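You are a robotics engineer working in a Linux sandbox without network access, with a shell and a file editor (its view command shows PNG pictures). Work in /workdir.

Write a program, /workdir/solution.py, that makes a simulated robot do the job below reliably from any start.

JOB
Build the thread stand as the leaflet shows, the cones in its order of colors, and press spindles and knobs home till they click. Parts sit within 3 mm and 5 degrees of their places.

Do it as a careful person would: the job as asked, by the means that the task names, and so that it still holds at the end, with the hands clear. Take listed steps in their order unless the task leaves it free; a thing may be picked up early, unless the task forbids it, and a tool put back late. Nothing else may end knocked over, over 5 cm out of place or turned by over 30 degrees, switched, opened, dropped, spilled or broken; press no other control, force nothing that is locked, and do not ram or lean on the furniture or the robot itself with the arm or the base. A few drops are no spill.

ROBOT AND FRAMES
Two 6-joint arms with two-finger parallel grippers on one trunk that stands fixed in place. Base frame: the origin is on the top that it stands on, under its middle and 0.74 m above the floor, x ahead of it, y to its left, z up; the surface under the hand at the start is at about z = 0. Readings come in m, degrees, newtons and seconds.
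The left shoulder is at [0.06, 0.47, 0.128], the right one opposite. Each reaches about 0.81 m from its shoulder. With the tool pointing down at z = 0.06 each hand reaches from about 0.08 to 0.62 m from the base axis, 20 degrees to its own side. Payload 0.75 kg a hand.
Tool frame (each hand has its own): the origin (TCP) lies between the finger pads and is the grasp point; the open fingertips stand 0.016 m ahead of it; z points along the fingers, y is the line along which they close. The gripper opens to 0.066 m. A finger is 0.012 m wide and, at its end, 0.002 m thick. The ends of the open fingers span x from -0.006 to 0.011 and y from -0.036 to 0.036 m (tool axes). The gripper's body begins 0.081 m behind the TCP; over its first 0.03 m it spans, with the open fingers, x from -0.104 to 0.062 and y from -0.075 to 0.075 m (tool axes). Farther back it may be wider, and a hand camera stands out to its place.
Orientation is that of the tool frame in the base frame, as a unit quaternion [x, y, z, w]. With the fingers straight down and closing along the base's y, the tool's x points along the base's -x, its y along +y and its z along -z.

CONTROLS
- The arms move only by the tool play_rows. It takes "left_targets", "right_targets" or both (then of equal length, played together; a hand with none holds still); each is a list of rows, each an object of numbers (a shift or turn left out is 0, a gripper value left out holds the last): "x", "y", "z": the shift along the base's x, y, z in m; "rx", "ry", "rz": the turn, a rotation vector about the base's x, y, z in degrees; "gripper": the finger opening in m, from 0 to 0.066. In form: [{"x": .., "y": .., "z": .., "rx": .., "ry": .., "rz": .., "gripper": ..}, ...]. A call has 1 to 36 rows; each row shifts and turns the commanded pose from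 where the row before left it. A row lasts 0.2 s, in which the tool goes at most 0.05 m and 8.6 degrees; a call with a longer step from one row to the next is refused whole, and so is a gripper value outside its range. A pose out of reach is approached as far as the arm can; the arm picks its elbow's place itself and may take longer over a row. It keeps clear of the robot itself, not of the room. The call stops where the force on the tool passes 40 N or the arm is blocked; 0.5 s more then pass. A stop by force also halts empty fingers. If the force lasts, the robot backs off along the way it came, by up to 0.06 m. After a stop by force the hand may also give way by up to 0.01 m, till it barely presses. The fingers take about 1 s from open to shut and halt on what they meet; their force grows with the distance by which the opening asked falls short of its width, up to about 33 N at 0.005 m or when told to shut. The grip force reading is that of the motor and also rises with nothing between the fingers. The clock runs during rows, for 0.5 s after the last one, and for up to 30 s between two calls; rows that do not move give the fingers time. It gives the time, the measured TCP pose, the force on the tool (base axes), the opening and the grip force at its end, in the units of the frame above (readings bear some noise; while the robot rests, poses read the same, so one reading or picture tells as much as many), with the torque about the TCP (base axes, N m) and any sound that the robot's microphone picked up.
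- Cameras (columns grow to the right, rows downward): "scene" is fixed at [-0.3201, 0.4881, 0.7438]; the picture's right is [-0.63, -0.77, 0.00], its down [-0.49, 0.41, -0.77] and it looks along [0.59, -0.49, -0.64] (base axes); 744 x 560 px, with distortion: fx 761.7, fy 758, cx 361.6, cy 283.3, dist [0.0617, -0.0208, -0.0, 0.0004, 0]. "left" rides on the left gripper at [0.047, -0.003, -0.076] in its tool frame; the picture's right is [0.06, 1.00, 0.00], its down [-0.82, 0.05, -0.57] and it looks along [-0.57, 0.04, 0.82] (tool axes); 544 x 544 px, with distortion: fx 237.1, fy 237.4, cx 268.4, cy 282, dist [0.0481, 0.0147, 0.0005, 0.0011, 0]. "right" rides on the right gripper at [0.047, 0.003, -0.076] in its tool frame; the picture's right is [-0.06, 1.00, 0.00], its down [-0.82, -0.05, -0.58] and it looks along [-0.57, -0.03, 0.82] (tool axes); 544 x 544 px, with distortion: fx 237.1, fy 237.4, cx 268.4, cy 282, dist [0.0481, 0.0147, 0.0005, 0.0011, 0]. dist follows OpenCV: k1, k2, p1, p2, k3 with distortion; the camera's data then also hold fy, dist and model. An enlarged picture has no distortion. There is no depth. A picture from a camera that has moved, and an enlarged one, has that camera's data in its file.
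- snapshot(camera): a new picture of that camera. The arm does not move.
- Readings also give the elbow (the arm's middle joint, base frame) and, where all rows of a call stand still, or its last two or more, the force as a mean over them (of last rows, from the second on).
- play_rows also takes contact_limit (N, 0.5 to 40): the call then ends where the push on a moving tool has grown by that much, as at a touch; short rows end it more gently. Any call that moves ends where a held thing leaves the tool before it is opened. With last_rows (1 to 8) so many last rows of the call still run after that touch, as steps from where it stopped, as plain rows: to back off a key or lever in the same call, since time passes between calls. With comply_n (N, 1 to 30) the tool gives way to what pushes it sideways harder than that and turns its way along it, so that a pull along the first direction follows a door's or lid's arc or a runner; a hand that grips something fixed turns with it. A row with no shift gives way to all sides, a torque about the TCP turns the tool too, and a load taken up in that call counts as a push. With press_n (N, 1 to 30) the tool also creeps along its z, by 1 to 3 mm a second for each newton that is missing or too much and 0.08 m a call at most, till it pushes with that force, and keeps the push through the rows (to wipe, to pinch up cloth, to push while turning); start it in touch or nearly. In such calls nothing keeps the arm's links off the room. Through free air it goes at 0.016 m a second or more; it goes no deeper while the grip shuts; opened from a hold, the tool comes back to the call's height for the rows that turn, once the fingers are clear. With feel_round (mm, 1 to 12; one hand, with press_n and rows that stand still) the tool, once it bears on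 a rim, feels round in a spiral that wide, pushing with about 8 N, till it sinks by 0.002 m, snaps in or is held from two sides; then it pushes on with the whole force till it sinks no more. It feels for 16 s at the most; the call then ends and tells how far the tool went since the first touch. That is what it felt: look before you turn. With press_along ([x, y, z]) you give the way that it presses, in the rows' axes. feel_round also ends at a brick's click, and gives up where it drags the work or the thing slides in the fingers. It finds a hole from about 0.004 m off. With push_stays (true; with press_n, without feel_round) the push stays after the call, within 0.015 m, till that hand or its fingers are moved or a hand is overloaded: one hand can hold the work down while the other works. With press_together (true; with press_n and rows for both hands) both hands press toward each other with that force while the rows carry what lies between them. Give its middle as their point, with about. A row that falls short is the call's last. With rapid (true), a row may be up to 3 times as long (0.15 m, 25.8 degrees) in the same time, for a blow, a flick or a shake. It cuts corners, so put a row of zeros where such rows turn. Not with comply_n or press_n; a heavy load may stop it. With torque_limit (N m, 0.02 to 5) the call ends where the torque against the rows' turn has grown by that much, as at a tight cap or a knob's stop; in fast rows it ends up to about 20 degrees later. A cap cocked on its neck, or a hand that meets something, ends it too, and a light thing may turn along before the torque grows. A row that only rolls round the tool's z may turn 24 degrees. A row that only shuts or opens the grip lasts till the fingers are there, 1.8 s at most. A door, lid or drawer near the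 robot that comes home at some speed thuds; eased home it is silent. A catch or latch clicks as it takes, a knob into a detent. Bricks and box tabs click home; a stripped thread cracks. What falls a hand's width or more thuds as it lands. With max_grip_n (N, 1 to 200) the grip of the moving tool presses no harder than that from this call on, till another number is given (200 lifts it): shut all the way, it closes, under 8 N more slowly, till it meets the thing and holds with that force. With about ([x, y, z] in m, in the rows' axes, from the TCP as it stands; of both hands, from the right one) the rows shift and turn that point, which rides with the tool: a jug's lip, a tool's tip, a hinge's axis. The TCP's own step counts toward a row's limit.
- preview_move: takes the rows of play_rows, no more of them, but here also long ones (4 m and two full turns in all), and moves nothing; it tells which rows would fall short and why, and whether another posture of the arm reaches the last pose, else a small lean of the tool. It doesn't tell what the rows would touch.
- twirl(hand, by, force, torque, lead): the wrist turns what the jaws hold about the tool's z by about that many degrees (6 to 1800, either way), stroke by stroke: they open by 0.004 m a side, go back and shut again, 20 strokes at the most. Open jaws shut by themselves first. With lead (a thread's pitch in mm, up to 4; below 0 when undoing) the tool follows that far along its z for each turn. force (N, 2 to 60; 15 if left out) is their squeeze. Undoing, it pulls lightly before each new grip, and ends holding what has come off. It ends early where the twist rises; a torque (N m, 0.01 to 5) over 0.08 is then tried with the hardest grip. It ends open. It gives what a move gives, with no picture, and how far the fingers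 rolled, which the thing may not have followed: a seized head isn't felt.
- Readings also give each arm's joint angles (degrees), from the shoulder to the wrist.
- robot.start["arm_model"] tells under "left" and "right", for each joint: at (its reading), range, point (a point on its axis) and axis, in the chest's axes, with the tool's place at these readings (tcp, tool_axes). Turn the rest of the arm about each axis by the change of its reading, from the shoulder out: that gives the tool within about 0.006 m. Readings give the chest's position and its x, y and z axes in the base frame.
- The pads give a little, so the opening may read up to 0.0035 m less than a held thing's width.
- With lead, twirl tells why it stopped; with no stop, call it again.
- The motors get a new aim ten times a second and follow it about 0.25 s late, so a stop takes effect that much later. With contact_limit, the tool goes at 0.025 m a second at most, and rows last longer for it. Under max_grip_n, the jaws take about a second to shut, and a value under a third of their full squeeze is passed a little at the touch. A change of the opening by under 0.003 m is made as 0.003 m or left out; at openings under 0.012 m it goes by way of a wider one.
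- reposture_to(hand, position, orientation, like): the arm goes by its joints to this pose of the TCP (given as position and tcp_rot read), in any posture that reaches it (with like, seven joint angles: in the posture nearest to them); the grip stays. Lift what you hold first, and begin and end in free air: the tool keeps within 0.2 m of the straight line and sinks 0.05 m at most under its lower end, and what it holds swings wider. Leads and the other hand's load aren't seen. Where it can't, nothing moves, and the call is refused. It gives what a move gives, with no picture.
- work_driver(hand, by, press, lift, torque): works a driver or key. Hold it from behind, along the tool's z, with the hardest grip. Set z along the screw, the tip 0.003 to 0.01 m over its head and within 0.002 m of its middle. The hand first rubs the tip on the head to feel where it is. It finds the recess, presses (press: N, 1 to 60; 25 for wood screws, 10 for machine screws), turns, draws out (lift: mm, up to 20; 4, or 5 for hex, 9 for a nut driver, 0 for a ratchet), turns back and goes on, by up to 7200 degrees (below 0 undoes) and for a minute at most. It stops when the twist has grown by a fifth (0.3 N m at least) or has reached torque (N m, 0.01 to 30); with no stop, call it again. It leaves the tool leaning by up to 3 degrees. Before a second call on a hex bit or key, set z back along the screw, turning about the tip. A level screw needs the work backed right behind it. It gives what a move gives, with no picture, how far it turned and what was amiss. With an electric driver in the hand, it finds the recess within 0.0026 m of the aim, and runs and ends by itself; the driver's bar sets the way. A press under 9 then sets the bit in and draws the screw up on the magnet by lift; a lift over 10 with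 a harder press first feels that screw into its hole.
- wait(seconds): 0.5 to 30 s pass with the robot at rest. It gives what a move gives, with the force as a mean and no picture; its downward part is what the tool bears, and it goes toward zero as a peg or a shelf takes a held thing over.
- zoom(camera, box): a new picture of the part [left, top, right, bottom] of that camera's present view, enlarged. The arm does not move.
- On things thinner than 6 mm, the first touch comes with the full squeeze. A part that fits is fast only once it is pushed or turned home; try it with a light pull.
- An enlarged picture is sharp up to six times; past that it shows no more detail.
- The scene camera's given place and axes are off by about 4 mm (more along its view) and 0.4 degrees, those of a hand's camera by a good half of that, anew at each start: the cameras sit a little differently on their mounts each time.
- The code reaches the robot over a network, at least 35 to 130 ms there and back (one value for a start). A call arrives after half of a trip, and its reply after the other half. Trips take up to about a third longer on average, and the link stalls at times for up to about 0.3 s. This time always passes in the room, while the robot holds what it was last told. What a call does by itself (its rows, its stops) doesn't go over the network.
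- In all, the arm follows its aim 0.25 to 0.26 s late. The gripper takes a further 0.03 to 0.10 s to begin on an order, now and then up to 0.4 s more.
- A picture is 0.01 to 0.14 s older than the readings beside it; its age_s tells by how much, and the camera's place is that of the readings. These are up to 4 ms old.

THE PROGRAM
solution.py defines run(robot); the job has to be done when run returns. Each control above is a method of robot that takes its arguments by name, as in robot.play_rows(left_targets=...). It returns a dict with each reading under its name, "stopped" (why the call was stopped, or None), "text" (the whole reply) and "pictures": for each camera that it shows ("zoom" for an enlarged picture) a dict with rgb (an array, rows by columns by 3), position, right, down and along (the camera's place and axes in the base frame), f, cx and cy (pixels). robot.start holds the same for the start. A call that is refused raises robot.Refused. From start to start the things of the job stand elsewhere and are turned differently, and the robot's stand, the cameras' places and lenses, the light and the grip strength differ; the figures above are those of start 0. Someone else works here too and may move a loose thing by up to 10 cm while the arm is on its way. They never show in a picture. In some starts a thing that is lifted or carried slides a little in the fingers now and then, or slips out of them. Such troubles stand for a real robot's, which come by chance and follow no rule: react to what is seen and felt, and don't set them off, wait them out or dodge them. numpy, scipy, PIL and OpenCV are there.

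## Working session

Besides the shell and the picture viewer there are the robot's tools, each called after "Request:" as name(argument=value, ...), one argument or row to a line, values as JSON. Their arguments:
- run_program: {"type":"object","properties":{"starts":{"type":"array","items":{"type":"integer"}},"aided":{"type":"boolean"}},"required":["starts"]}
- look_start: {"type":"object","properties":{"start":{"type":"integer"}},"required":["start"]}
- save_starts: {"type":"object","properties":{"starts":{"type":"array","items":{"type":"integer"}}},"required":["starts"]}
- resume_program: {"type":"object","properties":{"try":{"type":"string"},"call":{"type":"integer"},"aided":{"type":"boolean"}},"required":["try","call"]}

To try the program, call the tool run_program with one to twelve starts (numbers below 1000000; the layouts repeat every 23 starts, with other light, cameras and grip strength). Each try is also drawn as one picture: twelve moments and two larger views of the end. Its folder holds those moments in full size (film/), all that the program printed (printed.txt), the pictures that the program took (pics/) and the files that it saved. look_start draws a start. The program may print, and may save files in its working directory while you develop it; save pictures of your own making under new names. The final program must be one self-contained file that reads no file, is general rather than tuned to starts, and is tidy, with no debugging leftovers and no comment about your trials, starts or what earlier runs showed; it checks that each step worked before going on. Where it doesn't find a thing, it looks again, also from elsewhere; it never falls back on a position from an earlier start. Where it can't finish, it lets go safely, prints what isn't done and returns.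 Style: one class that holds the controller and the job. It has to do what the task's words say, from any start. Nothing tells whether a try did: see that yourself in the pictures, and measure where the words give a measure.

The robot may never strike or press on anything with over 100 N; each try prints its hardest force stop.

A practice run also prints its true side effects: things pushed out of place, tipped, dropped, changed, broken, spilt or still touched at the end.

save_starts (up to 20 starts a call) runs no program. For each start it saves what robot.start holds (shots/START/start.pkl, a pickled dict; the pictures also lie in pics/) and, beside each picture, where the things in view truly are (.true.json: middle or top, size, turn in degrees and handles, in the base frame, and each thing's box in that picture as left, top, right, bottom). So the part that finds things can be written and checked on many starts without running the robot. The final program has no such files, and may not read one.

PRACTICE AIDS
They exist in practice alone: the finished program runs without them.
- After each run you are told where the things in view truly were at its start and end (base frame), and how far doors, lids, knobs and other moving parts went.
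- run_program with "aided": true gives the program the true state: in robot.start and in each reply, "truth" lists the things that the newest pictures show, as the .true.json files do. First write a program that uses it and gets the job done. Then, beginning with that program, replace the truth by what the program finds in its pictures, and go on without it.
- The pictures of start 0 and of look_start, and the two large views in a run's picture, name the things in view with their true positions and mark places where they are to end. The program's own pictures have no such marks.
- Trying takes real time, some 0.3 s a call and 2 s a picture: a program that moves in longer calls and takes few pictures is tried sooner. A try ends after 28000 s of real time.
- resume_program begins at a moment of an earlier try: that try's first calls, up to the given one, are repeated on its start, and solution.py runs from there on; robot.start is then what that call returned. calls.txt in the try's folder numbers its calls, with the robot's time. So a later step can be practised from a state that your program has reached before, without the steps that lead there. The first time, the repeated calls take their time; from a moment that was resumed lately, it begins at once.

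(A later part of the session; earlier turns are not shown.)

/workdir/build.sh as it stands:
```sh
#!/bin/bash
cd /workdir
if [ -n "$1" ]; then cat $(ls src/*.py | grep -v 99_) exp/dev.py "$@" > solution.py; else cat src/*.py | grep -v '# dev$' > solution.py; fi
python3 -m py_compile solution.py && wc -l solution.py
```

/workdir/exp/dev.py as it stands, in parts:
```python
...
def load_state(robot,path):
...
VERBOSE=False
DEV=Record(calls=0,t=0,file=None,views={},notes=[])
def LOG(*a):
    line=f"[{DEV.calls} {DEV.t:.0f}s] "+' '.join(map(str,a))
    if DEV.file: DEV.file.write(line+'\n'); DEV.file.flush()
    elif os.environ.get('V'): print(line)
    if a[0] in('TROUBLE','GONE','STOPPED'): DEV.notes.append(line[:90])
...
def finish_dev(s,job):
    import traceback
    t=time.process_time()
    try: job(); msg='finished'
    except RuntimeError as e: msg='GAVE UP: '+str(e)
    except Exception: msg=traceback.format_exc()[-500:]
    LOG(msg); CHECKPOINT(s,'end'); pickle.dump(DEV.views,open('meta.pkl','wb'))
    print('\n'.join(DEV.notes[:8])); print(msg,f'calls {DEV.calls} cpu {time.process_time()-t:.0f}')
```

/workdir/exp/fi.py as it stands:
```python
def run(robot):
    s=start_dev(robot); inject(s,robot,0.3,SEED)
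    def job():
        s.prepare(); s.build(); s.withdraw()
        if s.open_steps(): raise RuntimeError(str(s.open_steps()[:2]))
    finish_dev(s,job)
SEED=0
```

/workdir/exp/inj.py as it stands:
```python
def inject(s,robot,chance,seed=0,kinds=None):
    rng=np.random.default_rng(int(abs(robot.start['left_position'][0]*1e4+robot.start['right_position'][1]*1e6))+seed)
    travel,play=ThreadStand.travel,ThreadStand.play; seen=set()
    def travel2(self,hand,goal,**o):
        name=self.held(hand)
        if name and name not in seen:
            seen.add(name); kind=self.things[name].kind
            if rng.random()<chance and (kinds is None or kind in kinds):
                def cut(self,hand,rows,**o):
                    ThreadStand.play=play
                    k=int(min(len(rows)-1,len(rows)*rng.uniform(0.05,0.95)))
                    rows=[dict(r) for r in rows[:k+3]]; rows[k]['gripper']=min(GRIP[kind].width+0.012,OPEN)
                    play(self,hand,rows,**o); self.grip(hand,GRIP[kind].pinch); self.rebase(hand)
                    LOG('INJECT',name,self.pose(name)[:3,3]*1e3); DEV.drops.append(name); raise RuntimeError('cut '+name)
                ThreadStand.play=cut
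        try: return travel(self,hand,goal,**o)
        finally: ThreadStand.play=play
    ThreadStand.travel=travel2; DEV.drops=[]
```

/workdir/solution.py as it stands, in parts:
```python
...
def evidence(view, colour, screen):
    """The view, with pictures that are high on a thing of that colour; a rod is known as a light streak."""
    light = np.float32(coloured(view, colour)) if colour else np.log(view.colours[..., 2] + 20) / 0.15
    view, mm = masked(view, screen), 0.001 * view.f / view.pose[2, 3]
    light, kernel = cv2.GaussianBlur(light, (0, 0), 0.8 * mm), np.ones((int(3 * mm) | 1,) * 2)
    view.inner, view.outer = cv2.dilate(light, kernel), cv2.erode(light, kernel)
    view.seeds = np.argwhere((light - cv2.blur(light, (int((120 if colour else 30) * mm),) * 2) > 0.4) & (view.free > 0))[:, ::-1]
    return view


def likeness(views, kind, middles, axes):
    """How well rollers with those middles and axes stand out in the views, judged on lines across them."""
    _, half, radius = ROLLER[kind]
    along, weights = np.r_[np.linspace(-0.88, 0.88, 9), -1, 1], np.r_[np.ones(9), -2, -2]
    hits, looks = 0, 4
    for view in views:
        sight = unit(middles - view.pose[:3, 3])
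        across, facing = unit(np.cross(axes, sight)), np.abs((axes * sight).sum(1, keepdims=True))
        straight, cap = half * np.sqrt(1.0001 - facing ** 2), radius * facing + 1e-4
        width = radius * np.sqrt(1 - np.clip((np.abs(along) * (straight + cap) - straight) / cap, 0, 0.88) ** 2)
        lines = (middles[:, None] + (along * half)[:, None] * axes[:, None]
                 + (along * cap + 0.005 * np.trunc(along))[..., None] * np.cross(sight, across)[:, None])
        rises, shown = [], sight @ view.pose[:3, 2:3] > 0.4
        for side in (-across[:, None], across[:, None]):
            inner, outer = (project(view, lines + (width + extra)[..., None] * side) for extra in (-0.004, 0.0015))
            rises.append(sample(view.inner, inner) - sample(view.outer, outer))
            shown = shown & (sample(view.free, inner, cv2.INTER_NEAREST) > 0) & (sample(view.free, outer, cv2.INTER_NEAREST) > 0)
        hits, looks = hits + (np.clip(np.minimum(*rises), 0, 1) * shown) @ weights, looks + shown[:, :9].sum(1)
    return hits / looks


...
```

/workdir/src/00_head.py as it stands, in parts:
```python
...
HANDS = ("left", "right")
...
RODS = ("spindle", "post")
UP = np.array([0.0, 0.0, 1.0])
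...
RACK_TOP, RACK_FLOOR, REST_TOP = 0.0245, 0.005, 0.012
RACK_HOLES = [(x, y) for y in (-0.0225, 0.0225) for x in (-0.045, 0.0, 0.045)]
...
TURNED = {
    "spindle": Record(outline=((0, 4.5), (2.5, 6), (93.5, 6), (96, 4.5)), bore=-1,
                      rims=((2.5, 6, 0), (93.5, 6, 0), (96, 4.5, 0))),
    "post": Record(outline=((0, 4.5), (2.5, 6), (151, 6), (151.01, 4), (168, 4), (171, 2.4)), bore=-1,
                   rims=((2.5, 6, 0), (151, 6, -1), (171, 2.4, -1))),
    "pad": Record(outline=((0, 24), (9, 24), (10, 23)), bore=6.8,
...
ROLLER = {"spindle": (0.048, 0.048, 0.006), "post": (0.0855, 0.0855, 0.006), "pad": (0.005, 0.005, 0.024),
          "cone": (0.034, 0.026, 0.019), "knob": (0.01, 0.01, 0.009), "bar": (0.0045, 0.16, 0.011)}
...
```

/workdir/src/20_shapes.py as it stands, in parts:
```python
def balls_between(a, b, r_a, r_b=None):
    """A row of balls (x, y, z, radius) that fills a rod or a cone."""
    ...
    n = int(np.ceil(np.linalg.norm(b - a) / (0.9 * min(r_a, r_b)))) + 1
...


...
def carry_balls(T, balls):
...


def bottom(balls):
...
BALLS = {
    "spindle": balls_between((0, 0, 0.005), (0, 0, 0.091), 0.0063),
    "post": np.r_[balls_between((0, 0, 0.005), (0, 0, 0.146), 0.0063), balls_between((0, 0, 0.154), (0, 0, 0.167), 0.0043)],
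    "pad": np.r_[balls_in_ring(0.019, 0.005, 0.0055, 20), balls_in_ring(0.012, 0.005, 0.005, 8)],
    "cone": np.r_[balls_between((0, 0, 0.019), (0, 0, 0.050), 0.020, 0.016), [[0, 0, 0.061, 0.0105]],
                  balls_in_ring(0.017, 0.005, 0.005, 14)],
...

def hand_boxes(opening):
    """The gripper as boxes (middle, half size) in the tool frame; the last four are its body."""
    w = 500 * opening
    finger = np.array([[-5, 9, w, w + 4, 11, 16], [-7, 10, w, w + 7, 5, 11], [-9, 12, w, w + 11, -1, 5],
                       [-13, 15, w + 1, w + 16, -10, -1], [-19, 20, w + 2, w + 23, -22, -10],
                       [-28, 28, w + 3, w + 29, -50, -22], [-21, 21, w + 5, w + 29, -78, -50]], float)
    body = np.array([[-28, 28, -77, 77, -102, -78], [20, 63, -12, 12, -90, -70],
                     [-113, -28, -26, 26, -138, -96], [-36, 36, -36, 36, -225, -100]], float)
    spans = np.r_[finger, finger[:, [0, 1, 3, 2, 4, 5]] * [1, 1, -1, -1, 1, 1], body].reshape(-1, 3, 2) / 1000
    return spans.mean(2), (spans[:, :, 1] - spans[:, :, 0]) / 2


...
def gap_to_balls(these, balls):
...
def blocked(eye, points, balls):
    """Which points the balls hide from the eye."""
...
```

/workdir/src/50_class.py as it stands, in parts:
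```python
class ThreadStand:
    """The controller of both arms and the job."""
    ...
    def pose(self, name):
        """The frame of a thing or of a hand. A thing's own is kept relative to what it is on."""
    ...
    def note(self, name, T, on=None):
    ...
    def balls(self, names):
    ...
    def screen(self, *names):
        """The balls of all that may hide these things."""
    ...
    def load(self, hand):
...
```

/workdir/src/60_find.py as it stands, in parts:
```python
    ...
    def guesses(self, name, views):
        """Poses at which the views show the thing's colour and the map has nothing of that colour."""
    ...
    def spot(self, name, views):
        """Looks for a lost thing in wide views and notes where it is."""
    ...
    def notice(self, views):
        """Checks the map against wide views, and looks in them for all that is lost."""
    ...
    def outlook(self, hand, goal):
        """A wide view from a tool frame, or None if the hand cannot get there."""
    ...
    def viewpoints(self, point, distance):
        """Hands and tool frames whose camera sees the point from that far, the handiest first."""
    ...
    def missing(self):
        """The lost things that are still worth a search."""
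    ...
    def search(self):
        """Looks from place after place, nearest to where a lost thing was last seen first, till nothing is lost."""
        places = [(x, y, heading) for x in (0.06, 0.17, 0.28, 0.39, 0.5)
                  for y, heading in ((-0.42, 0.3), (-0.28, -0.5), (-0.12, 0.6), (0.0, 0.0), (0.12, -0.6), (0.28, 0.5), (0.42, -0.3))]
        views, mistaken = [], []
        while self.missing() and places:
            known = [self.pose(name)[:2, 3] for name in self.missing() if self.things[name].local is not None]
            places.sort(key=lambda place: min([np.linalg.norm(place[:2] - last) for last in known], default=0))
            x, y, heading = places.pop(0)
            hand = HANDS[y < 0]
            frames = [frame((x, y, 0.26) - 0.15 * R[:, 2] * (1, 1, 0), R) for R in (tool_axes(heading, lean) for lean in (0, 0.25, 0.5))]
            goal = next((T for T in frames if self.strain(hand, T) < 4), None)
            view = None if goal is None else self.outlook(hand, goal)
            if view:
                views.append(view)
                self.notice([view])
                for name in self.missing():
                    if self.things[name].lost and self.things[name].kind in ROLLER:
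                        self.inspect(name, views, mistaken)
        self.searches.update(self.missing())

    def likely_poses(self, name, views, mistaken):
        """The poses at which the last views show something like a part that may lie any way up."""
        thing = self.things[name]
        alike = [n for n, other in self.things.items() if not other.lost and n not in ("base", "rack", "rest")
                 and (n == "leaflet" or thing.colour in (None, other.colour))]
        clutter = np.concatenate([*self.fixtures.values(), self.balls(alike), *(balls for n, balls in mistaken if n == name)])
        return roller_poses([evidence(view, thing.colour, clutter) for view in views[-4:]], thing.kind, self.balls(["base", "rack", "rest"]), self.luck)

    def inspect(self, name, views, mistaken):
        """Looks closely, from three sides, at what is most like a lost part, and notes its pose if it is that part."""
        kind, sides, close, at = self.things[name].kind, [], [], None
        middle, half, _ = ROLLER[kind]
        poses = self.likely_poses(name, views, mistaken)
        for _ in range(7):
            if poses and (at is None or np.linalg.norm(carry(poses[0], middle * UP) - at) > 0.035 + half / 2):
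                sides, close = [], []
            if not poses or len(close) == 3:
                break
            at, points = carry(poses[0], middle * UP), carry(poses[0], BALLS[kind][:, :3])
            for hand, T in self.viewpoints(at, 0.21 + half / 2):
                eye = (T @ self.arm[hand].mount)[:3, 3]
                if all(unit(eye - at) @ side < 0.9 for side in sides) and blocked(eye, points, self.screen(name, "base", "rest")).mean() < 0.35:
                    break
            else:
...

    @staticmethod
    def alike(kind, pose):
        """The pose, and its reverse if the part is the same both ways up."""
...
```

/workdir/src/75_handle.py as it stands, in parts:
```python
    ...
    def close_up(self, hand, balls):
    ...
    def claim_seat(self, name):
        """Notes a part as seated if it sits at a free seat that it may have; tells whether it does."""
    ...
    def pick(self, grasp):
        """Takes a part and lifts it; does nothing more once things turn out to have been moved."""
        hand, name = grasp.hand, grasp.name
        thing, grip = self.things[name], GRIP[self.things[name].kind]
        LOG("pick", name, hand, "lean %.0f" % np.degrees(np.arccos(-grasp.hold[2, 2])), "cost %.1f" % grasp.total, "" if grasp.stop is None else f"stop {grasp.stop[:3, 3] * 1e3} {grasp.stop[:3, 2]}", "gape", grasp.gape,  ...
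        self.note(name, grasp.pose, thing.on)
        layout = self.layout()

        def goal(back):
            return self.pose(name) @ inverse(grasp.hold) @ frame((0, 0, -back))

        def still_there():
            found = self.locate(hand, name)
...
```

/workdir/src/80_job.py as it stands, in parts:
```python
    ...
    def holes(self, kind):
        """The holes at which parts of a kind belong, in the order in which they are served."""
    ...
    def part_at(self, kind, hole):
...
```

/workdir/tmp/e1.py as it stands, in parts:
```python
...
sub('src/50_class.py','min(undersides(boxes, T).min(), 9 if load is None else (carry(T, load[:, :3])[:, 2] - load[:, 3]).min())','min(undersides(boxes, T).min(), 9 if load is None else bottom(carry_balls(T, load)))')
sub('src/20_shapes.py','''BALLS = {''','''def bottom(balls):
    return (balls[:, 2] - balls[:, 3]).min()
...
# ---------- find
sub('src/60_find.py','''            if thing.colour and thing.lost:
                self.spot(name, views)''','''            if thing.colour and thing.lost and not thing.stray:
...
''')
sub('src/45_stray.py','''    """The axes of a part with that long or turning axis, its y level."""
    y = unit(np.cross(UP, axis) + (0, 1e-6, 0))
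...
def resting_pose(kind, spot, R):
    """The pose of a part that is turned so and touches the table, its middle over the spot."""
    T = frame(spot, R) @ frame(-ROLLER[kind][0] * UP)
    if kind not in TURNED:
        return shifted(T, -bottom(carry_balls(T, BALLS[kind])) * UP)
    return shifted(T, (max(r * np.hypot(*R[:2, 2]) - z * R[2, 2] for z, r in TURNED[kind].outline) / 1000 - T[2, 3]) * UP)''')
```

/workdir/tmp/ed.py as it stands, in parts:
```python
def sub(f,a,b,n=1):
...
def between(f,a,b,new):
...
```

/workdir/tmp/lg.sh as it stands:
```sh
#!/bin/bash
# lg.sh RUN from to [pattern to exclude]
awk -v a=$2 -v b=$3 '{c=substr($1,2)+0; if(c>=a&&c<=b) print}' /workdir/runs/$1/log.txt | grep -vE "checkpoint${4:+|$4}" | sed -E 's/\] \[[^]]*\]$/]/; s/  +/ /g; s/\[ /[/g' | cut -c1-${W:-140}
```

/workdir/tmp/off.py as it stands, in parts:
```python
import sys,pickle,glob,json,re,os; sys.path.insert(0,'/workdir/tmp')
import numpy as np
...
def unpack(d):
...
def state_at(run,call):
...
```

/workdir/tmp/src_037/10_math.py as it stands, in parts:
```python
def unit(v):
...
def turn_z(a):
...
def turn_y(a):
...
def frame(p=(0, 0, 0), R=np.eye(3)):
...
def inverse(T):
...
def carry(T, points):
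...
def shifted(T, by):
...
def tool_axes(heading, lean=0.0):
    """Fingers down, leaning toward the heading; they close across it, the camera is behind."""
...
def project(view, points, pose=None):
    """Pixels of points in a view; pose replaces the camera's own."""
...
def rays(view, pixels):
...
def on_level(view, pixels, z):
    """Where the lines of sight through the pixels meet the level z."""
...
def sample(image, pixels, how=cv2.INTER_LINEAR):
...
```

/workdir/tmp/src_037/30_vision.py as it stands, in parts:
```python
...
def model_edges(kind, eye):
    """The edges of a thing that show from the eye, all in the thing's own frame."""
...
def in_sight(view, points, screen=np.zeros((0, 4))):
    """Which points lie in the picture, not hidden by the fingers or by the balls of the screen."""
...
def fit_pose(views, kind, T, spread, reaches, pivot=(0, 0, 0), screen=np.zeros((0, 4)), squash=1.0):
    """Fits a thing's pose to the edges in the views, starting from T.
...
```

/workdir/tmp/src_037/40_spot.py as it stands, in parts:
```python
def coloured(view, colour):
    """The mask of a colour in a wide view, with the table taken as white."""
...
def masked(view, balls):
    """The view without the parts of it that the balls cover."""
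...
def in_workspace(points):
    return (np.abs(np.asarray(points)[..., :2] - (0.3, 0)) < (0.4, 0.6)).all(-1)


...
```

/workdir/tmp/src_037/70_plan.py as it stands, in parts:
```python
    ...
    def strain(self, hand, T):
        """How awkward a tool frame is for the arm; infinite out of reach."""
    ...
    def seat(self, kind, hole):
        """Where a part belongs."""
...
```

```bash
cd /workdir && tmp/lg.sh 041_start25 421 1060 "measure|push|at grasp|width|lowered|pinch|try|stopped" | awk '/likely/{n++; if(n>8 && n%8) next} {print}' | uniq | head -90
```

```text
[421 670s] INJECT pad 2 [247.77 -268.68 116.97]
[421 670s] TROUBLE cut pad 2
[423 671s] hold pad 2 unseen
[426 677s] likely pad 0.69 [209.45 -324.76 30.25]
[428 682s] likely pad 0.66 [443.79 -187.73 26.58]
[431 686s] likely pad 0.64 [442.75 -183.98 24.94]
[434 690s] likely pad 0.62 [208.06 -331.73 12.18]
[437 695s] likely pad 0.76 [201.85 -337.69 24.42]
[440 700s] likely pad 0.68 [206.23 -342.62 22.28]
[443 707s] likely pad 0.7 [205.27 -341.81 22.02]
[444 707s] inspected pad 2 3 0.08 [205.63 -339.05 18.68]
[446 712s] likely pad 0.69 [209.19 -347.55 22.69]
[455 730s] inspected pad 2 3 0.09 [213.47 -346.47 18.48]
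[471 767s] likely pad 0.67 [259.5 -13.25 30.31]
[482 787s] inspected pad 2 2 0.0 [332.35 -523.12 76.07]
[499 830s] likely pad 0.65 [261.5 -17.34 23.43]
[511 859s] inspected pad 2 3 0.0 [291.56 358.55 97.07]
[526 892s] likely pad 0.64 [619.45 -525.85 45.3 ]
[537 911s] inspected pad 2 1 0.0 [551. -289.44 118.4 ]
[553 946s] likely pad 0.67 [261.85 -19.86 23.6 ]
[565 976s] inspected pad 2 1 0.0 [636.42 -349.15 85.51]
[580 1006s] likely pad 0.66 [209.09 -346.46 22.63]
[590 1022s] inspected pad 2 1 0.6 [220.24 530.25 39.16]
[590 1022s] pick pad 2 left lean 40 cost 10.9 stop [130. -50. 0.] [0. 0. 1.] gape 0.064 [0. 0. 40.]
[607 1053s] likely pad 0.45 [559.46 -444.69 38.94]
[618 1067s] inspected pad 2 1 0.33 [688.72 -512.46 27.01]
[634 1102s] likely pad 0.65 [595.77 -511.34 56.51]
[645 1122s] inspected pad 2 1 0.0 [268.08 376. 108.36]
[663 1164s] likely pad 0.61 [491.6 -393.58 81.54]
[674 1178s] inspected pad 2 1 0.0 [675.82 429.79 54.91]
[680 1188s] inspected pad 2 0 0.11 [378.79 308.97 52.64]
[688 1210s] likely pad 0.52 [627.3 -276.99 92.27]
[705 1243s] inspected pad 2 1 0.39 [432.09 -111.37 18.92]
[713 1265s] likely pad 0.69 [293.57 447.27 80.22]
[733 1312s] inspected pad 2 1 0.3 [604.69 576.32 34.4 ]
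[742 1336s] likely pad 0.68 [-61.69 -247.58 115.47]
[758 1360s] inspected pad 2 1 0.0 [-72.45 -484.91 47.02]
[768 1389s] likely pad 0.59 [-89. -207.49 48.16]
[786 1431s] inspected pad 2 2 0.0 [-83.39 -177.53 122.03]
[795 1454s] likely pad 0.52 [450.97 126.03 26.31]
[812 1481s] inspected pad 2 1 0.24 [646.1 -378.85 81.35]
[821 1500s] likely pad 0.47 [547.58 598.6 63.92]
[831 1513s] inspected pad 2 0 0.18 [698.49 278.71 33.17]
[844 1532s] likely pad 0.69 [565.72 -460.64 68.9 ]
[857 1557s] inspected pad 2 1 0.0 [137.94 111.71 27.3 ]
[874 1596s] likely pad 0.68 [532.75 -408.22 71.64]
[886 1619s] inspected pad 2 1 0.0 [467.18 499.66 73.53]
[889 1628s] inspected pad 2 0 0.13 [118.17 99.21 37.5 ]
[895 1640s] inspected pad 2 0 0.0 [-53.4 24.01 36.98]
[901 1656s] likely pad 0.49 [696.3 -326.68 35.84]
[902 1656s] inspected pad 2 0 0.29 [448.03 79.58 26.07]
[912 1682s] GONE blue cone [382.38 191.46 -1.55]
[912 1682s] spotted blue cone [384.16 190.88 -0.37] 0.89 48
[928 1710s] likely pad 0.76 [205.52 -342.68 23.18]
[929 1710s] inspected pad 2 3 0.18 [206.15 -329.9 13.73]
[953 1768s] likely pad 0.69 [194.93 -328.25 24.5 ]
[954 1768s] inspected pad 2 2 0.61 [208.68 -330.95 5.07]
[954 1768s] pick pad 2 right lean nan cost 0.7 gape 0.064 [0. 0. 40.]
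[968 1786s] hold pad 2 0.58 67 moved [-1.09 0.68 1.1 ] [3.52 0.62 0.1 ] w 44.4
[968 1786s] mate pad 2 4 cost 0.8 0
[971 1791s] hold pad 2 0.56 64 moved [-0.01 -0. 0.12] [0.16 0.12 0.01] w 44.4
[982 1806s] pick green cone left lean 30 cost 3.4 gape 0.056 [0. 0. 40.]
[995 1828s] hold green cone 0.89 156 moved [0.08 0.79 0.49] [0.12 0.14 -0.07] w 34.8
[995 1828s] mate green cone 4 cost 1.2 0
[996 1834s] HEARD heard: thud
[997 1835s] INJECT green cone [377.91 -30.11 137.1 ]
[997 1835s] TROUBLE cut green cone
[1010 1857s] inspected green cone 3 0.76 [430.36 98.16 18.03]
[1010 1857s] pick green cone left lean 95 cost 25.6 stop [103.07 -20.68 22.28] [0.5 -0.86 -0.09] gape 0.043 [0. 0. 40.]
[1021 1880s] hold green cone 0.71 101 moved [1.21 0.42 0.86] [-0. 0.67 -0.03] w 37.2
[1021 1880s] set down green cone [103.07 -20.68 22.28]
[1025 1889s] hold green cone 0.7 100 moved [0.03 0.15 0.1 ] [-0.02 -0.19 -0.17] w 37.2
[1027 1893s] down at [103.05 -21.42 22.84]
[1030 1896s] pick green cone right lean 55 cost 7.2 gape 0.056 [0. 0. 40.]
[1042 1918s] hold green cone 0.65 81 moved [0.34 1.09 0.04] [-0.11 -0.79 0.17] w 38.4
[1042 1918s] mate green cone 4 cost 1.3 0
[1046 1928s] hold green cone 0.67 83 moved [0.29 -0.01 -0.21] [-0.09 0.04 0.12] w 38.4
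[1057 1942s] pick blue cone left lean 20 cost 1.0 gape 0.056 [0. 0. 40.]
```

View /workdir/runs/041_start27/film.png

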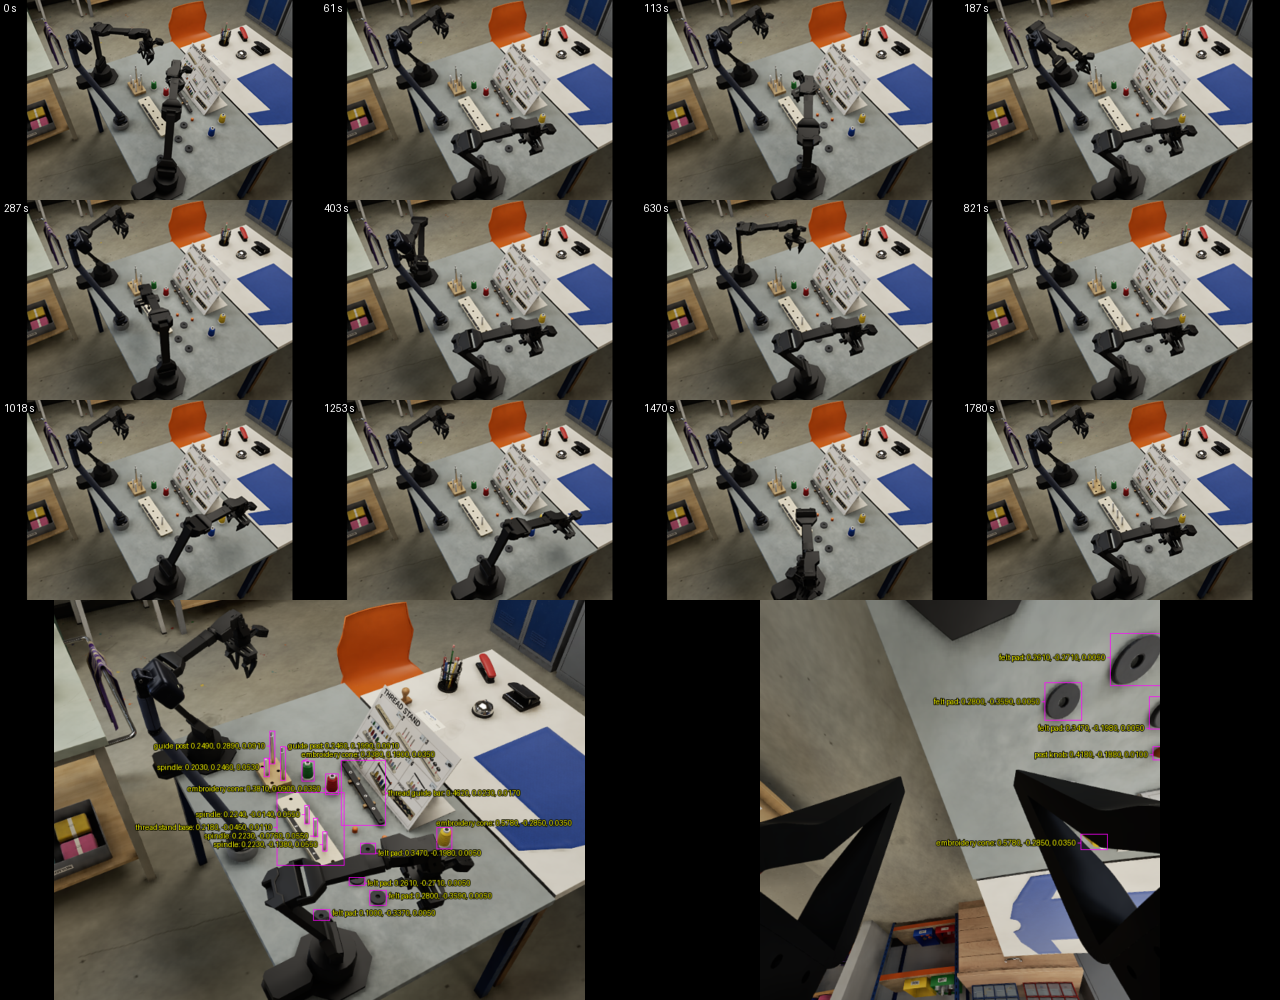

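```bash
cd /workdir && cat > src/45_stray.py <<'EOF'


def evidence(view, colour, screen):
    """The view, with pictures that are high on a thing of that colour; a rod is known as a light streak."""
    light = np.float32(coloured(view, colour)) if colour else np.log(view.colours[..., 2] + 20) / 0.15
    view, mm = masked(view, screen), 0.001 * view.f / view.pose[2, 3]
    light, kernel = cv2.GaussianBlur(light, (0, 0), 0.8 * mm), np.ones((int(3 * mm) | 1,) * 2)
    view.inner, view.outer = cv2.dilate(light, kernel), cv2.erode(light, kernel)
    view.seeds = np.argwhere((light - cv2.blur(light, (int((120 if colour else 30) * mm),) * 2) > 0.4) & (view.free > 0))[:, ::-1]
    view.seeds = view.seeds[in_workspace(on_level(view, view.seeds, 0.03)) & (rays(view, view.seeds)[:, 2] < -0.55)]
    return view


def likeness(views, kind, middles, axes):
    """How well rollers with those middles and axes stand out in the views, judged on lines across them."""
    _, half, radius = ROLLER[kind]
    along, weights = np.r_[np.linspace(-0.88, 0.88, 9), -1, 1], np.r_[np.ones(9), -2, -2]
    hits, looks, shadow = 0, 4, 0.005 if kind in ("pad", "bar") else 0.0015
    for view in views:
        sight = unit(middles - view.pose[:3, 3])
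        across, facing = unit(np.cross(axes, sight)), np.abs((axes * sight).sum(1, keepdims=True))
        straight, cap = half * np.sqrt(1.0001 - facing ** 2), radius * facing + 1e-4
        width = radius * np.sqrt(1 - np.clip((np.abs(along) * (straight + cap) - straight) / cap, 0, 0.88) ** 2)
        lines = (middles[:, None] + (along * half)[:, None] * axes[:, None]
                 + (along * cap + (0.0035 + shadow) * np.trunc(along))[..., None] * np.cross(sight, across)[:, None])
        rises, shown = [], sight @ view.pose[:3, 2:3] > 0.4
        for side in (-across[:, None], across[:, None]):
            inner, outer = (project(view, lines + (width + extra)[..., None] * side) for extra in (-0.004, shadow))
            rises.append(sample(view.inner, inner) - sample(view.outer, outer))
            shown = shown & (sample(view.free, inner, cv2.INTER_NEAREST) > 0) & (sample(view.free, outer, cv2.INTER_NEAREST) > 0)
        hits, looks = hits + (np.clip(np.minimum(*rises), 0, 1) * shown) @ weights, looks + shown[:, :9].sum(1)
    return hits / looks


def roller_poses(views, kind, balls, around, within, luck):
    """Groups of poses of a part that may lie any way up, the likeliest first, found by drawing many and bettering the best.

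    The part is expected to lie about that near to a point, outside the balls, and to rest on them or on the table."""
    middle, half, radius = ROLLER[kind]
    points = np.concatenate([np.zeros((0, 3))] + [
        on_level(view, view.seeds[luck.integers(len(view.seeds), size=n)], 0.004 + luck.exponential(0.02, (n, 1)).clip(0, 0.15))
        for view in views for n in [30000 // len(views)] if len(view.seeds)])
    points = points[np.linalg.norm(points[:, :2] - around[:2], axis=1) < 2 * within + half]
    if len(points) < 20:
        return []
    axes = unit(luck.normal(size=points.shape) * np.array([(1, 1, 0), (1, 1, 0), (1, 1, 0.3), (1, 1, 1), (0.01, 0.01, 1)])[luck.integers(5, size=len(points))])
    middles, size, tree = points + luck.uniform(-0.5, 0.5, (len(points), 1)) * half * axes, max(half, radius), cKDTree(balls[:, :3])
    for step in (0.01, 0.008, 0.006, 0.004, 0.003, 0.002, 0.001, 0):
        lowest = half * np.abs(axes[:, 2]) + (0.005 if kind == "bar" else radius * np.hypot(*axes.T[:2])) - 0.001
        middles[:, 2] = np.maximum(middles[:, 2], lowest)
        distance, nearest = tree.query(middles[:, None] + half * np.linspace(-0.9, 0.9, 7)[:, None] * axes[:, None], distance_upper_bound=0.06)
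        gaps = distance - np.r_[balls[:, 3], 0][nearest]
        afloat = np.clip(np.minimum(middles[:, 2] - lowest, gaps.min(1) - radius - 0.002), 0, 0.01)
        far = np.linalg.norm(middles[:, :2] - around[:2], axis=1) / within
        scores = likeness(views, kind, middles, axes) - (gaps < 0).mean(1) - 20 * afloat - 0.15 * np.minimum(far, 1.4) ** 2
        if step == 0.01:
            order = np.argsort(-scores)[:4000]
            cells = (middles[order, :2] // 0.04) @ (1, 100)
            best = order[np.sort(np.concatenate([np.flatnonzero(cells == cell)[:15] for cell in set(cells)]))][:200]
        else:
            best = scores.reshape(-1, 20).argmax(1) + 20 * np.arange(len(scores) // 20)
        middles, axes, scores = (np.repeat(values[best], 20, 0) for values in (middles, axes, scores))
        shakes = step * luck.random((len(axes), 1)) * (np.arange(len(axes)) % 20 > 0)[:, None]
        middles = middles + shakes * (0.6 * luck.normal(size=axes.shape) + half / 0.03 * axes * luck.normal(size=shakes.shape))
        axes = unit(axes + 0.6 * shakes / size * luck.normal(size=axes.shape))
    groups = []
    for k in 20 * np.argsort(-scores[::20])[:(scores[::20] > 0.2).sum()]:
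        group = next((group for group in groups if np.linalg.norm(middles[k] - middles[group[0]]) < 0.025 + half / 2), None)
        if group is None:
            groups.append([k])
            if len(groups) < 5: LOG("  likely", kind, round(scores[k], 2), middles[k] * 1e3, axes[k])  # dev
        elif all(np.linalg.norm(middles[k] - middles[j]) + size * np.linalg.norm(np.cross(axes[k], axes[j])) > min(0.006, size / 2) for j in group):
            group.append(k)
    return [[frame(middles[k], axis_frame(kind, way * axes[k])) @ frame(-middle * UP) for k in group[:8] for way in (1, -1)] for group in groups]


def best_roller(views, kind, poses, screen, solid):
    """The best fit of a part to the views from any of the poses; it is judged view by view, as they differ a little."""
    middle, half, radius = ROLLER[kind]
    swing, pivot = 0.005 / max(half, radius), middle * UP
    spread = np.array([0.005, 0.005, 0.005, 0.1 if kind == "bar" else swing, swing, swing * (kind == "bar")])

    def possible(pose):
        own = carry_balls(pose, BALLS[kind])
        return bottom(own) > -0.008 and (gap_to_balls(own, solid) > -0.008 or (kind in RODS and abs(pose[2, 2]) > 0.99))

    def fitted(poses):
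        fits = [fit_pose(views, kind, T, spread, (0.008, 0.004, 0.002), pivot, screen) for T in poses]
        return sorted((fit for fit in fits if possible(fit.pose)), key=lambda fit: -fit.count)[:4]

    fits = fitted(poses)
    if fits and half > 0.04:
        along, ways = (np.eye(3)[0], [fits[0].pose]) if kind == "bar" else (UP, [fits[0].pose, reverse(kind, fits[0].pose)])
        fits = fits[:2] + fitted([T @ frame(d * along) for T in ways for d in np.arange(-0.5 * half, 0.5 * half, 0.008)])
    for fit in fits:
        singles = [fit_pose([view], kind, fit.pose, spread * (0.3, 0.3, 0.3, 0.1, 0.1, 0.1), (0.003, 0.0015, 0.0007, 0.0005), pivot, screen) for view in views]
        due = [max(single.shown, 0.7 * len(model_edges(kind, carry(inverse(fit.pose), view.pose[:3, 3])))) for single, view in zip(singles, views)]
        fit.share = sum(single.count for single in singles) / sum(due)
        LOG("    fit", kind, round(fit.share, 2), [(round(s.share, 2), s.count) for s in singles], carry(fit.pose, pivot) * 1e3, fit.pose[:3, 2]) if VERBOSE else 0  # dev
    return max(fits, key=lambda fit: fit.share, default=Record(pose=poses[0], share=0.0))


def reverse(kind, pose):
    return pose @ frame(2 * ROLLER[kind][0] * UP, turn_y(np.pi))


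def axis_frame(kind, axis):
    """The axes of a part with that long or turning axis, its y level."""
    R = turn_z(np.arctan2(axis[1], axis[0])) @ turn_y(np.arccos(np.clip(axis[2], -1, 1)))
    return R @ turn_y(-np.pi / 2) if kind == "bar" else R


def resting_pose(kind, spot, R):
    """The pose of a part that is turned so and touches the table, its middle over the spot."""
    T = frame(spot, R) @ frame(-ROLLER[kind][0] * UP)
    if kind not in TURNED:
        return shifted(T, -bottom(carry_balls(T, BALLS[kind])) * UP)
    return shifted(T, (max(r * np.hypot(*R[:2, 2]) - z * R[2, 2] for z, r in TURNED[kind].outline) / 1000 - T[2, 3]) * UP)
EOF
python3 - <<'EOF'
import sys; sys.path.insert(0,'/workdir/tmp')
from ed import *
between('src/60_find.py','        views, mistaken = [], []','    @staticmethod\n    def alike','''        mistaken = []
        while self.missing() and places:
            known = [self.pose(name)[:2, 3] for name in self.missing() if self.things[name].local is not None]
            places.sort(key=lambda place: min([np.linalg.norm(place[:2] - last) for last in known], default=0))
            x, y, heading = places.pop(0)
            hand = HANDS[y < 0]
            frames = [frame((x, y, 0.26) - 0.15 * R[:, 2] * (1, 1, 0), R) for R in (tool_axes(heading, lean) for lean in (0, 0.25, 0.5))]
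            goal = next((T for T in frames if self.strain(hand, T) < 4), None)
            view = None if goal is None else self.outlook(hand, goal)
            if view:
                self.notice([view])
                suspects = [(name, self.suspect(name, view, mistaken)) for name in self.missing() if self.things[name].kind in ROLLER]
                for name, suspect in suspects:
                    if suspect and self.things[name].lost and not self.inspect(name, view, suspect):
                        mistaken.append((name, carry_balls(suspect.pose, BALLS[self.things[name].kind])))
        self.searches.update(self.missing())

    def likely_poses(self, name, views, around, within, mistaken=()):
        """Groups of poses at which the views show something like a part that may lie any way up."""
        thing = self.things[name]
        alike = [n for n, other in self.things.items() if not other.lost and n not in ("base", "rack", "rest")
                 and (n == "leaflet" or thing.colour in (None, other.colour))]
        strip = BRIM if thing.kind in RODS else STRIP[:len(STRIP) * (thing.colour == "dark")]
        clutter = np.concatenate([*self.fixtures.values(), self.balls(alike), carry_balls(self.pose("base"), strip), *(balls for n, balls in mistaken if n == name)])
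        return roller_poses([evidence(view, thing.colour, clutter) for view in views], thing.kind, self.screen(name), around, within, self.luck)

    def usual_poses(self, name, view):
        """Where a lost part may stand upright: in a free seat or a hole of the rack near its last place, or on the table."""
        thing = self.things[name]
        seats = [self.seat(thing.kind, hole) for hole in self.holes(thing.kind) if not self.part_at(thing.kind, hole)]
        seats += [self.pose("rack") @ frame((x, y, RACK_FLOOR)) for x, y in RACK_HOLES if thing.kind in RODS]
        seats = [T for T in seats if thing.local is not None and np.linalg.norm((T - self.pose(name))[:2, 3]) < 0.03]
        return [[T] for T in seats + (self.guesses(name, [view])[:1] if thing.colour else [])]

    def fit_closely(self, name, hand, poses, close=()):
        """Enlarges the place of the first pose and fits a part to that and to earlier close views."""
        kind = self.things[name].kind
        close = [*close, self.close_up(hand, carry_balls(poses[0], BALLS[kind]) + (0, 0, 0, 0.012 + ROLLER[kind][1] / 5))]
        fit = best_roller(close, kind, poses, self.screen(name), self.balls(["base", "rack"]))
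        LOG("inspected", name, len(close), round(fit.share, 2), carry(fit.pose, ROLLER[kind][0] * UP) * 1e3, fit.pose[:3, 2])  # dev
        return Record(pose=fit.pose, share=fit.share, close=close)

    def suspect(self, name, view, mistaken):
        """The best fit of a lost part to enlargements of what is like it in the present view, or None."""
        kind, best = self.things[name].kind, None
        around, within = (np.array([0.3, 0, 0]), 1.0) if self.things[name].local is None else (self.pose(name)[:3, 3], 0.25)
        taken = np.concatenate([self.screen(name, "base", "rack", "rest"), *(balls for n, balls in mistaken if n == name)])
        for poses in self.usual_poses(name, view) + self.likely_poses(name, [view], around, within, mistaken)[:3]:
            if in_sight(view, carry(poses[0], BALLS[kind][:, :3]), taken).mean() > 0.5:
                fit = self.fit_closely(name, view.camera, poses)
                best = fit if fit.share > (best.share if best else 0.42) else best
                if fit.share > 0.65:
                    break
        return best

    def inspect(self, name, view, fit):
        """Looks at a suspect from two more sides, and notes its pose if it is the lost part; tells whether it is."""
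        kind, views = self.things[name].kind, [view]
        middle, half, _ = ROLLER[kind]
        for hand, T in self.viewpoints(carry(fit.pose, middle * UP), 0.21 + half / 2):
            eye, at = (T @ self.arm[hand].mount)[:3, 3], carry(fit.pose, middle * UP)
            if (len(views) < 3 and fit.share > 0.3 and all(unit(eye - at) @ unit(other.pose[:3, 3] - at) < 0.88 for other in views)
                    and blocked(eye, carry(fit.pose, BALLS[kind][:, :3]), self.screen(name, "base", "rack", "rest")).mean() < 0.3):
                views += filter(None, [self.outlook(hand, T)])
                if len(views) > len(fit.close):
                    others = self.likely_poses(name, views, at, 0.02)[:1]
                    fit = self.fit_closely(name, hand, [fit.pose, *(T for poses in others for T in poses)], fit.close)
        if fit.share < (0.48 if len(views) > 1 else 0.7):
            return False
        self.note(name, max(self.alike(kind, fit.pose), key=lambda T: T[2, 2]))
        self.things[name].stray = True
        self.claim_seat(name)
        self.notice(views)
        return True

''')
sub('src/20_shapes.py','''

def hand_boxes''','''
# The number strip, and the light brim in front of it, which look like a dark part and like a rod.
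STRIP, BRIM = (balls_between((-half, y, 0), (half, y, 0), r) for half, y, r in ((0.115, -0.0375, 0.005), (0.125, -0.047, 0.002)))


def hand_boxes''')
sub('src/40_spot.py','< (0.4, 0.6)).all(-1)','< (0.37, 0.56)).all(-1)')
sub('src/75_handle.py','np.arccos(-grasp.hold[2, 2])','np.arccos(np.clip(-grasp.hold[2, 2], -1, 1))')
EOF
cat > tmp/st3.py <<'EOF'
exec(open('/workdir/tmp/off.py').read())
import time
# rank of the true part among the groups, from single wide views
def test(s,name,v,true,around):
    kind=s.things[name].kind; s.luck=np.random.default_rng(0); t=time.time()
    g=s.likely_poses(name,[v],around,0.25)
    d=[np.linalg.norm((carry(p[0],ROLLER[kind][0]*UP)-true)[:2])*1e3 for p in g[:4]]
    vis=in_sight(v,true[None],s.screen(name,'base','rack','rest'))[0] and unit(v.pose[:3,3]-true)[2]>0.55
    return ('' if vis else 'x')+str(np.array(d).round().astype(int))
D=pickle.load(open(f'/workdir/runs/039_start24/drops.pkl','rb'))
s=load_state(None,'/workdir/runs/039_start24/state_341.pkl')
TR={'green cone':(141,71,18),'spindle 4':(247,-74,27),'spindle 3':(210,206,6),'blue cone':(392,-39,18),'knob 2':(162,-5,9),'post 2':(278,85,27),'spindle 1':(112,-103,6),'yellow cone':(366,-166,35),'post 1':(426,58,6),'bar':(491,63,17)}
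for g in range(10):
    out=[]
    for k in range(3*g,3*g+3):
        s.things=pickle.loads(D[k]['things']); name=D[k]['tag']
        for n,t in s.things.items():
            t.stray=False
        out.append(test(s,name,unpack(D[k]['view']),np.array(TR[name])/1e3,s.pose(name)[:3,3]))
    print(name,*out)
for run,name,true,calls in (('041_start27','spindle 2',(204,246,53),(139,141,144)),('041_start25','pad 2',(208,-331,5),(426,428,434,437,440,443,446))):
    out=[]
    for c in calls:
        s,v=state_at(run,c); out.append(test(s,name,v,np.array(true)/1e3,s.pose(name)[:3,3]))
    print(name,*out)
EOF
python3 tmp/st3.py
```

```text
green cone [4] x[] [ 6 41]
spindle 4 [ 17  62  50 189] [ 25  58 161 194] [ 28 161 187 208]
spindle 3 [  6  40 103 159] [  7 148  46  53] [  2  35 136 165]
blue cone [ 6 44] [10 44] x[]
knob 2 x[] x[74] x[ 6 57]
post 2 [ 40  34 123 101] [  4 114  31  83] [ 42  29 132 168]
spindle 1 [129  30 308 138] [142  23 234 135] [  5 307 127 252]
yellow cone [3] [ 1 35] [ 2 39]
post 1 [15 70 78 68] [  4  81  95 201] [ 48   6 151 146]
bar [  8  97  91 128] [  3 121 111  27] [  7  94 103 218]
spindle 2 [ 6 53 62 34] [ 11  44 231 255] [42 48 37 66]
pad 2 [ 14 157 163 192] [ 14 154 141  88] x[193 177 291 162] [  4 136 149  97] [  6 145 152  27] [15] [  5 156 227 177]
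```

```bash
cd /workdir && cat >> exp/inj.py <<'EOF'
class Cut(Exception): pass
def limit_search(n=130):
    search,outlook=ThreadStand.search,ThreadStand.outlook; DEV.since=None
    def search2(self):
        DEV.since=DEV.calls
        try: return search(self)
        finally: DEV.since=None
    def outlook2(self,*a):
        if DEV.since is not None and DEV.calls-DEV.since>n: raise Cut('long search '+str(self.missing()))
        return outlook(self,*a)
    ThreadStand.search,ThreadStand.outlook=search2,outlook2
limit_search()
EOF
sed -i "s/except Exception: msg=traceback.format_exc()\[-500:\]/except Exception as e: msg=str(e) if type(e).__name__=='Cut' else traceback.format_exc()[-500:]/" exp/dev.py
./build.sh exp/inj.py exp/fi.py
```

```text
2003 solution.py
```

Request:
run_program(
  starts=[26,27,28],
)

```text
start 26: the program ran to its end; ended at 1189 s after 746 calls; force stops 0; side effects: none; picture: runs/042_start26/film.png
truly, at the start (base frame, m): thread stand base middle [0.224, -0.05, 0.011], turned -90.0 degrees; felt pad middle [0.169, -0.354, 0.005], turned 22.0 degrees; embroidery cone middle [0.238, 0.196, 0.035], turned -63.0 degrees; felt pad middle [0.313, -0.292, 0.005], turned 52.0 degrees; embroidery cone middle [0.287, 0.268, 0.035], turned 165.0 degrees; felt pad middle [0.45, -0.412, 0.005], turned 57.0 degrees; embroidery cone middle [0.336, -0.103, 0.035], turned 165.0 degrees; felt pad middle [0.445, -0.325, 0.005], turned 121.0 degrees; embroidery cone middle [0.032, -0.091, 0.035], turned -20.0 degrees; thread guide bar middle [0.408, -0.001, 0.017], turned -97.0 degrees; guide post middle [0.127, 0.312, 0.091], turned -71.0 degrees; guide post middle [0.156, 0.227, 0.091], turned -71.0 degrees; spindle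 middle [0.085, 0.298, 0.053], turned -71.0 degrees; spindle middle [0.1, 0.255, 0.053], turned -71.0 degrees; spindle middle [0.114, 0.213, 0.053], turned -71.0 degrees; spindle middle [0.141, 0.269, 0.053], turned -71.0 degrees
truly, at the end (base frame, m): thread stand base middle [0.224, -0.05, 0.011], turned -90.0 degrees; felt pad middle [0.23, -0.143, 0.026], turned 63.0 degrees; embroidery cone middle [0.23, 0.043, 0.066], turned -33.0 degrees; felt pad middle [0.23, 0.043, 0.026], turned -40.0 degrees; embroidery cone middle [0.23, -0.018, 0.066], turned 120.0 degrees; felt pad middle [0.23, -0.02, 0.026], turned 167.0 degrees; embroidery cone middle [0.229, -0.08, 0.066], turned -177.0 degrees; felt pad middle [0.23, -0.081, 0.026], turned 159.0 degrees; embroidery cone middle [0.23, -0.142, 0.066], turned -41.0 degrees; thread guide bar middle [0.23, -0.05, 0.161], turned -90.0 degrees; guide post middle [0.23, 0.098, 0.092], turned -66.0 degrees; guide post middle [0.23, -0.198, 0.092], turned -4.0 degrees; spindle middle [0.23, -0.081, 0.054], turned -124.0 degrees; spindle middle [0.23, -0.019, 0.054], turned 94.0 degrees; spindle middle [0.23, -0.143, 0.054], turned 160.0 degrees; spindle middle [0.23, 0.043, 0.054], turned -100.0 degrees
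[101 209s] TROUBLE the spindle 3 did not go in
[379 623s] TROUBLE cut pad 4
[511 806s] TROUBLE cut red cone
finished calls 746 cpu 100

start 27: the program ran to its end; ended at 2022 s after 1253 calls; force stops 0; side effects: none; picture: runs/042_start27/film.png
truly, at the start (base frame, m): thread stand base middle [0.218, -0.045, 0.011], turned -91.0 degrees; felt pad middle [0.347, -0.198, 0.005], turned -61.0 degrees; embroidery cone middle [0.578, -0.285, 0.035], turned 26.0 degrees; felt pad middle [0.1, -0.337, 0.005], turned 117.0 degrees; embroidery cone middle [0.381, 0.09, 0.035], turned -100.0 degrees; felt pad middle [0.261, -0.271, 0.005], turned 56.0 degrees; embroidery cone middle [0.458, -0.337, 0.035], turned -175.0 degrees; felt pad middle [0.28, -0.359, 0.005], turned -99.0 degrees; embroidery cone middle [0.338, 0.19, 0.035], turned -140.0 degrees; thread guide bar middle [0.462, 0.023, 0.017], turned -97.0 degrees; guide post middle [0.25, 0.288, 0.091], turned -92.0 degrees; guide post middle [0.247, 0.198, 0.091], turned -92.0 degrees; spindle middle [0.206, 0.289, 0.053], turned -92.0 degrees; spindle middle [0.204, 0.244, 0.053], turned -92.0 degrees; spindle middle [0.203, 0.199, 0.053], turned -92.0 degrees; spindle middle [0.248, 0.243, 0.053], turned -92.0 degrees
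truly, at the end (base frame, m): thread stand base middle [0.218, -0.045, 0.011], turned -91.0 degrees; felt pad middle [0.223, -0.014, 0.026], turned -55.0 degrees; embroidery cone middle [0.224, 0.049, 0.066], turned 72.0 degrees; felt pad middle [0.223, -0.138, 0.026], turned 122.0 degrees; embroidery cone middle [0.223, -0.014, 0.066], turned -50.0 degrees; felt pad middle [0.223, -0.075, 0.026], turned 39.0 degrees; embroidery cone middle [0.223, -0.076, 0.066], turned -134.0 degrees; felt pad middle [0.225, 0.048, 0.026], turned 169.0 degrees; embroidery cone middle [0.222, -0.139, 0.066], turned 97.0 degrees; thread guide bar middle [0.224, -0.045, 0.161], turned -91.0 degrees; guide post middle [0.222, -0.193, 0.092], turned -151.0 degrees; guide post middle [0.226, 0.103, 0.092], turned -52.0 degrees; spindle middle [0.223, -0.138, 0.054], turned 121.0 degrees; spindle middle [0.223, -0.076, 0.054], turned -161.0 degrees; spindle middle [0.224, -0.014, 0.054], turned -27.0 degrees; spindle middle [0.225, 0.048, 0.054], turned -92.0 degrees
[96 206s] TROUBLE the spindle 4 did not go in
[119 232s] TROUBLE the spindle 4 did not go in
[134 250s] TROUBLE the spindle 4 did not go in
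[150 268s] TROUBLE the spindle 4 did not go in
[164 283s] TROUBLE the spindle 4 did not go in
[187 310s] TROUBLE the spindle 4 did not go in
[219 364s] TROUBLE the spindle 4 did not go in
[251 414s] TROUBLE cut spindle 1
finished calls 1253 cpu 184

start 28: the program ran to its end; ended at 1815 s after 1014 calls; force stops 0; side effects: none; picture: runs/042_start28/film.png
truly, at the start (base frame, m): thread stand base middle [0.131, 0.048, 0.011], turned 81.0 degrees; felt pad middle [0.476, -0.26, 0.005], turned 148.0 degrees; embroidery cone middle [0.331, -0.104, 0.035], turned -105.0 degrees; felt pad middle [0.457, -0.121, 0.005], turned 127.0 degrees; embroidery cone middle [0.357, 0.12, 0.035], turned 33.0 degrees; felt pad middle [0.33, -0.02, 0.005], turned 99.0 degrees; embroidery cone middle [0.313, 0.217, 0.035], turned -75.0 degrees; felt pad middle [0.29, -0.324, 0.005], turned 25.0 degrees; embroidery cone middle [0.305, -0.211, 0.035], turned -7.0 degrees; thread guide bar middle [0.475, 0.029, 0.017], turned -92.0 degrees; guide post middle [0.247, 0.394, 0.091], turned -68.0 degrees; guide post middle [0.281, 0.31, 0.091], turned -68.0 degrees; spindle middle [0.206, 0.377, 0.053], turned -68.0 degrees; spindle middle [0.223, 0.335, 0.053], turned -68.0 degrees; spindle middle [0.24, 0.294, 0.053], turned -68.0 degrees; spindle middle [0.264, 0.352, 0.053], turned -68.0 degrees
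truly, at the end (base frame, m): thread stand base middle [0.131, 0.048, 0.011], turned 81.0 degrees; felt pad middle [0.12, 0.017, 0.026], turned -166.0 degrees; embroidery cone middle [0.111, -0.045, 0.066], turned -71.0 degrees; felt pad middle [0.11, -0.043, 0.026], turned -151.0 degrees; embroidery cone middle [0.121, 0.019, 0.066], turned -70.0 degrees; felt pad middle [0.138, 0.14, 0.026], turned 90.0 degrees; embroidery cone middle [0.13, 0.08, 0.066], turned -111.0 degrees; felt pad middle [0.129, 0.079, 0.026], turned -101.0 degrees; embroidery cone middle [0.139, 0.141, 0.066], turned 64.0 degrees; thread guide bar middle [0.475, 0.029, 0.017], turned -92.0 degrees; guide post middle [0.245, 0.394, 0.091], turned -67.0 degrees; guide post middle [0.254, 0.017, 0.006], turned -16.0 degrees; spindle middle [0.111, -0.044, 0.054], turned -163.0 degrees; spindle middle [0.129, 0.079, 0.054], turned -154.0 degrees; spindle middle [0.12, 0.018, 0.054], turned -174.0 degrees; spindle middle [0.139, 0.14, 0.054], turned -101.0 degrees
[141 273s] TROUBLE cut spindle 3
[154 290s] GONE blue cone [319.1  213.98  -1.19]
[258 454s] STOPPED stopped in row 1 (left hand): the held thing left the tool; the comman
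[307 526s] TROUBLE the pad 1 is not seen at its seat
[355 617s] STOPPED stopped in row 1 (left hand): the held thing left the tool; the comman
[385 666s] STOPPED stopped in row 1 (right hand): the held thing left the tool; the comma
[440 732s] STOPPED stopped in row 2 (right hand): the held thing left the tool; the comma
[502 827s] TROUBLE cut red cone
long search ['post 1'] calls 1014 cpu 338
```

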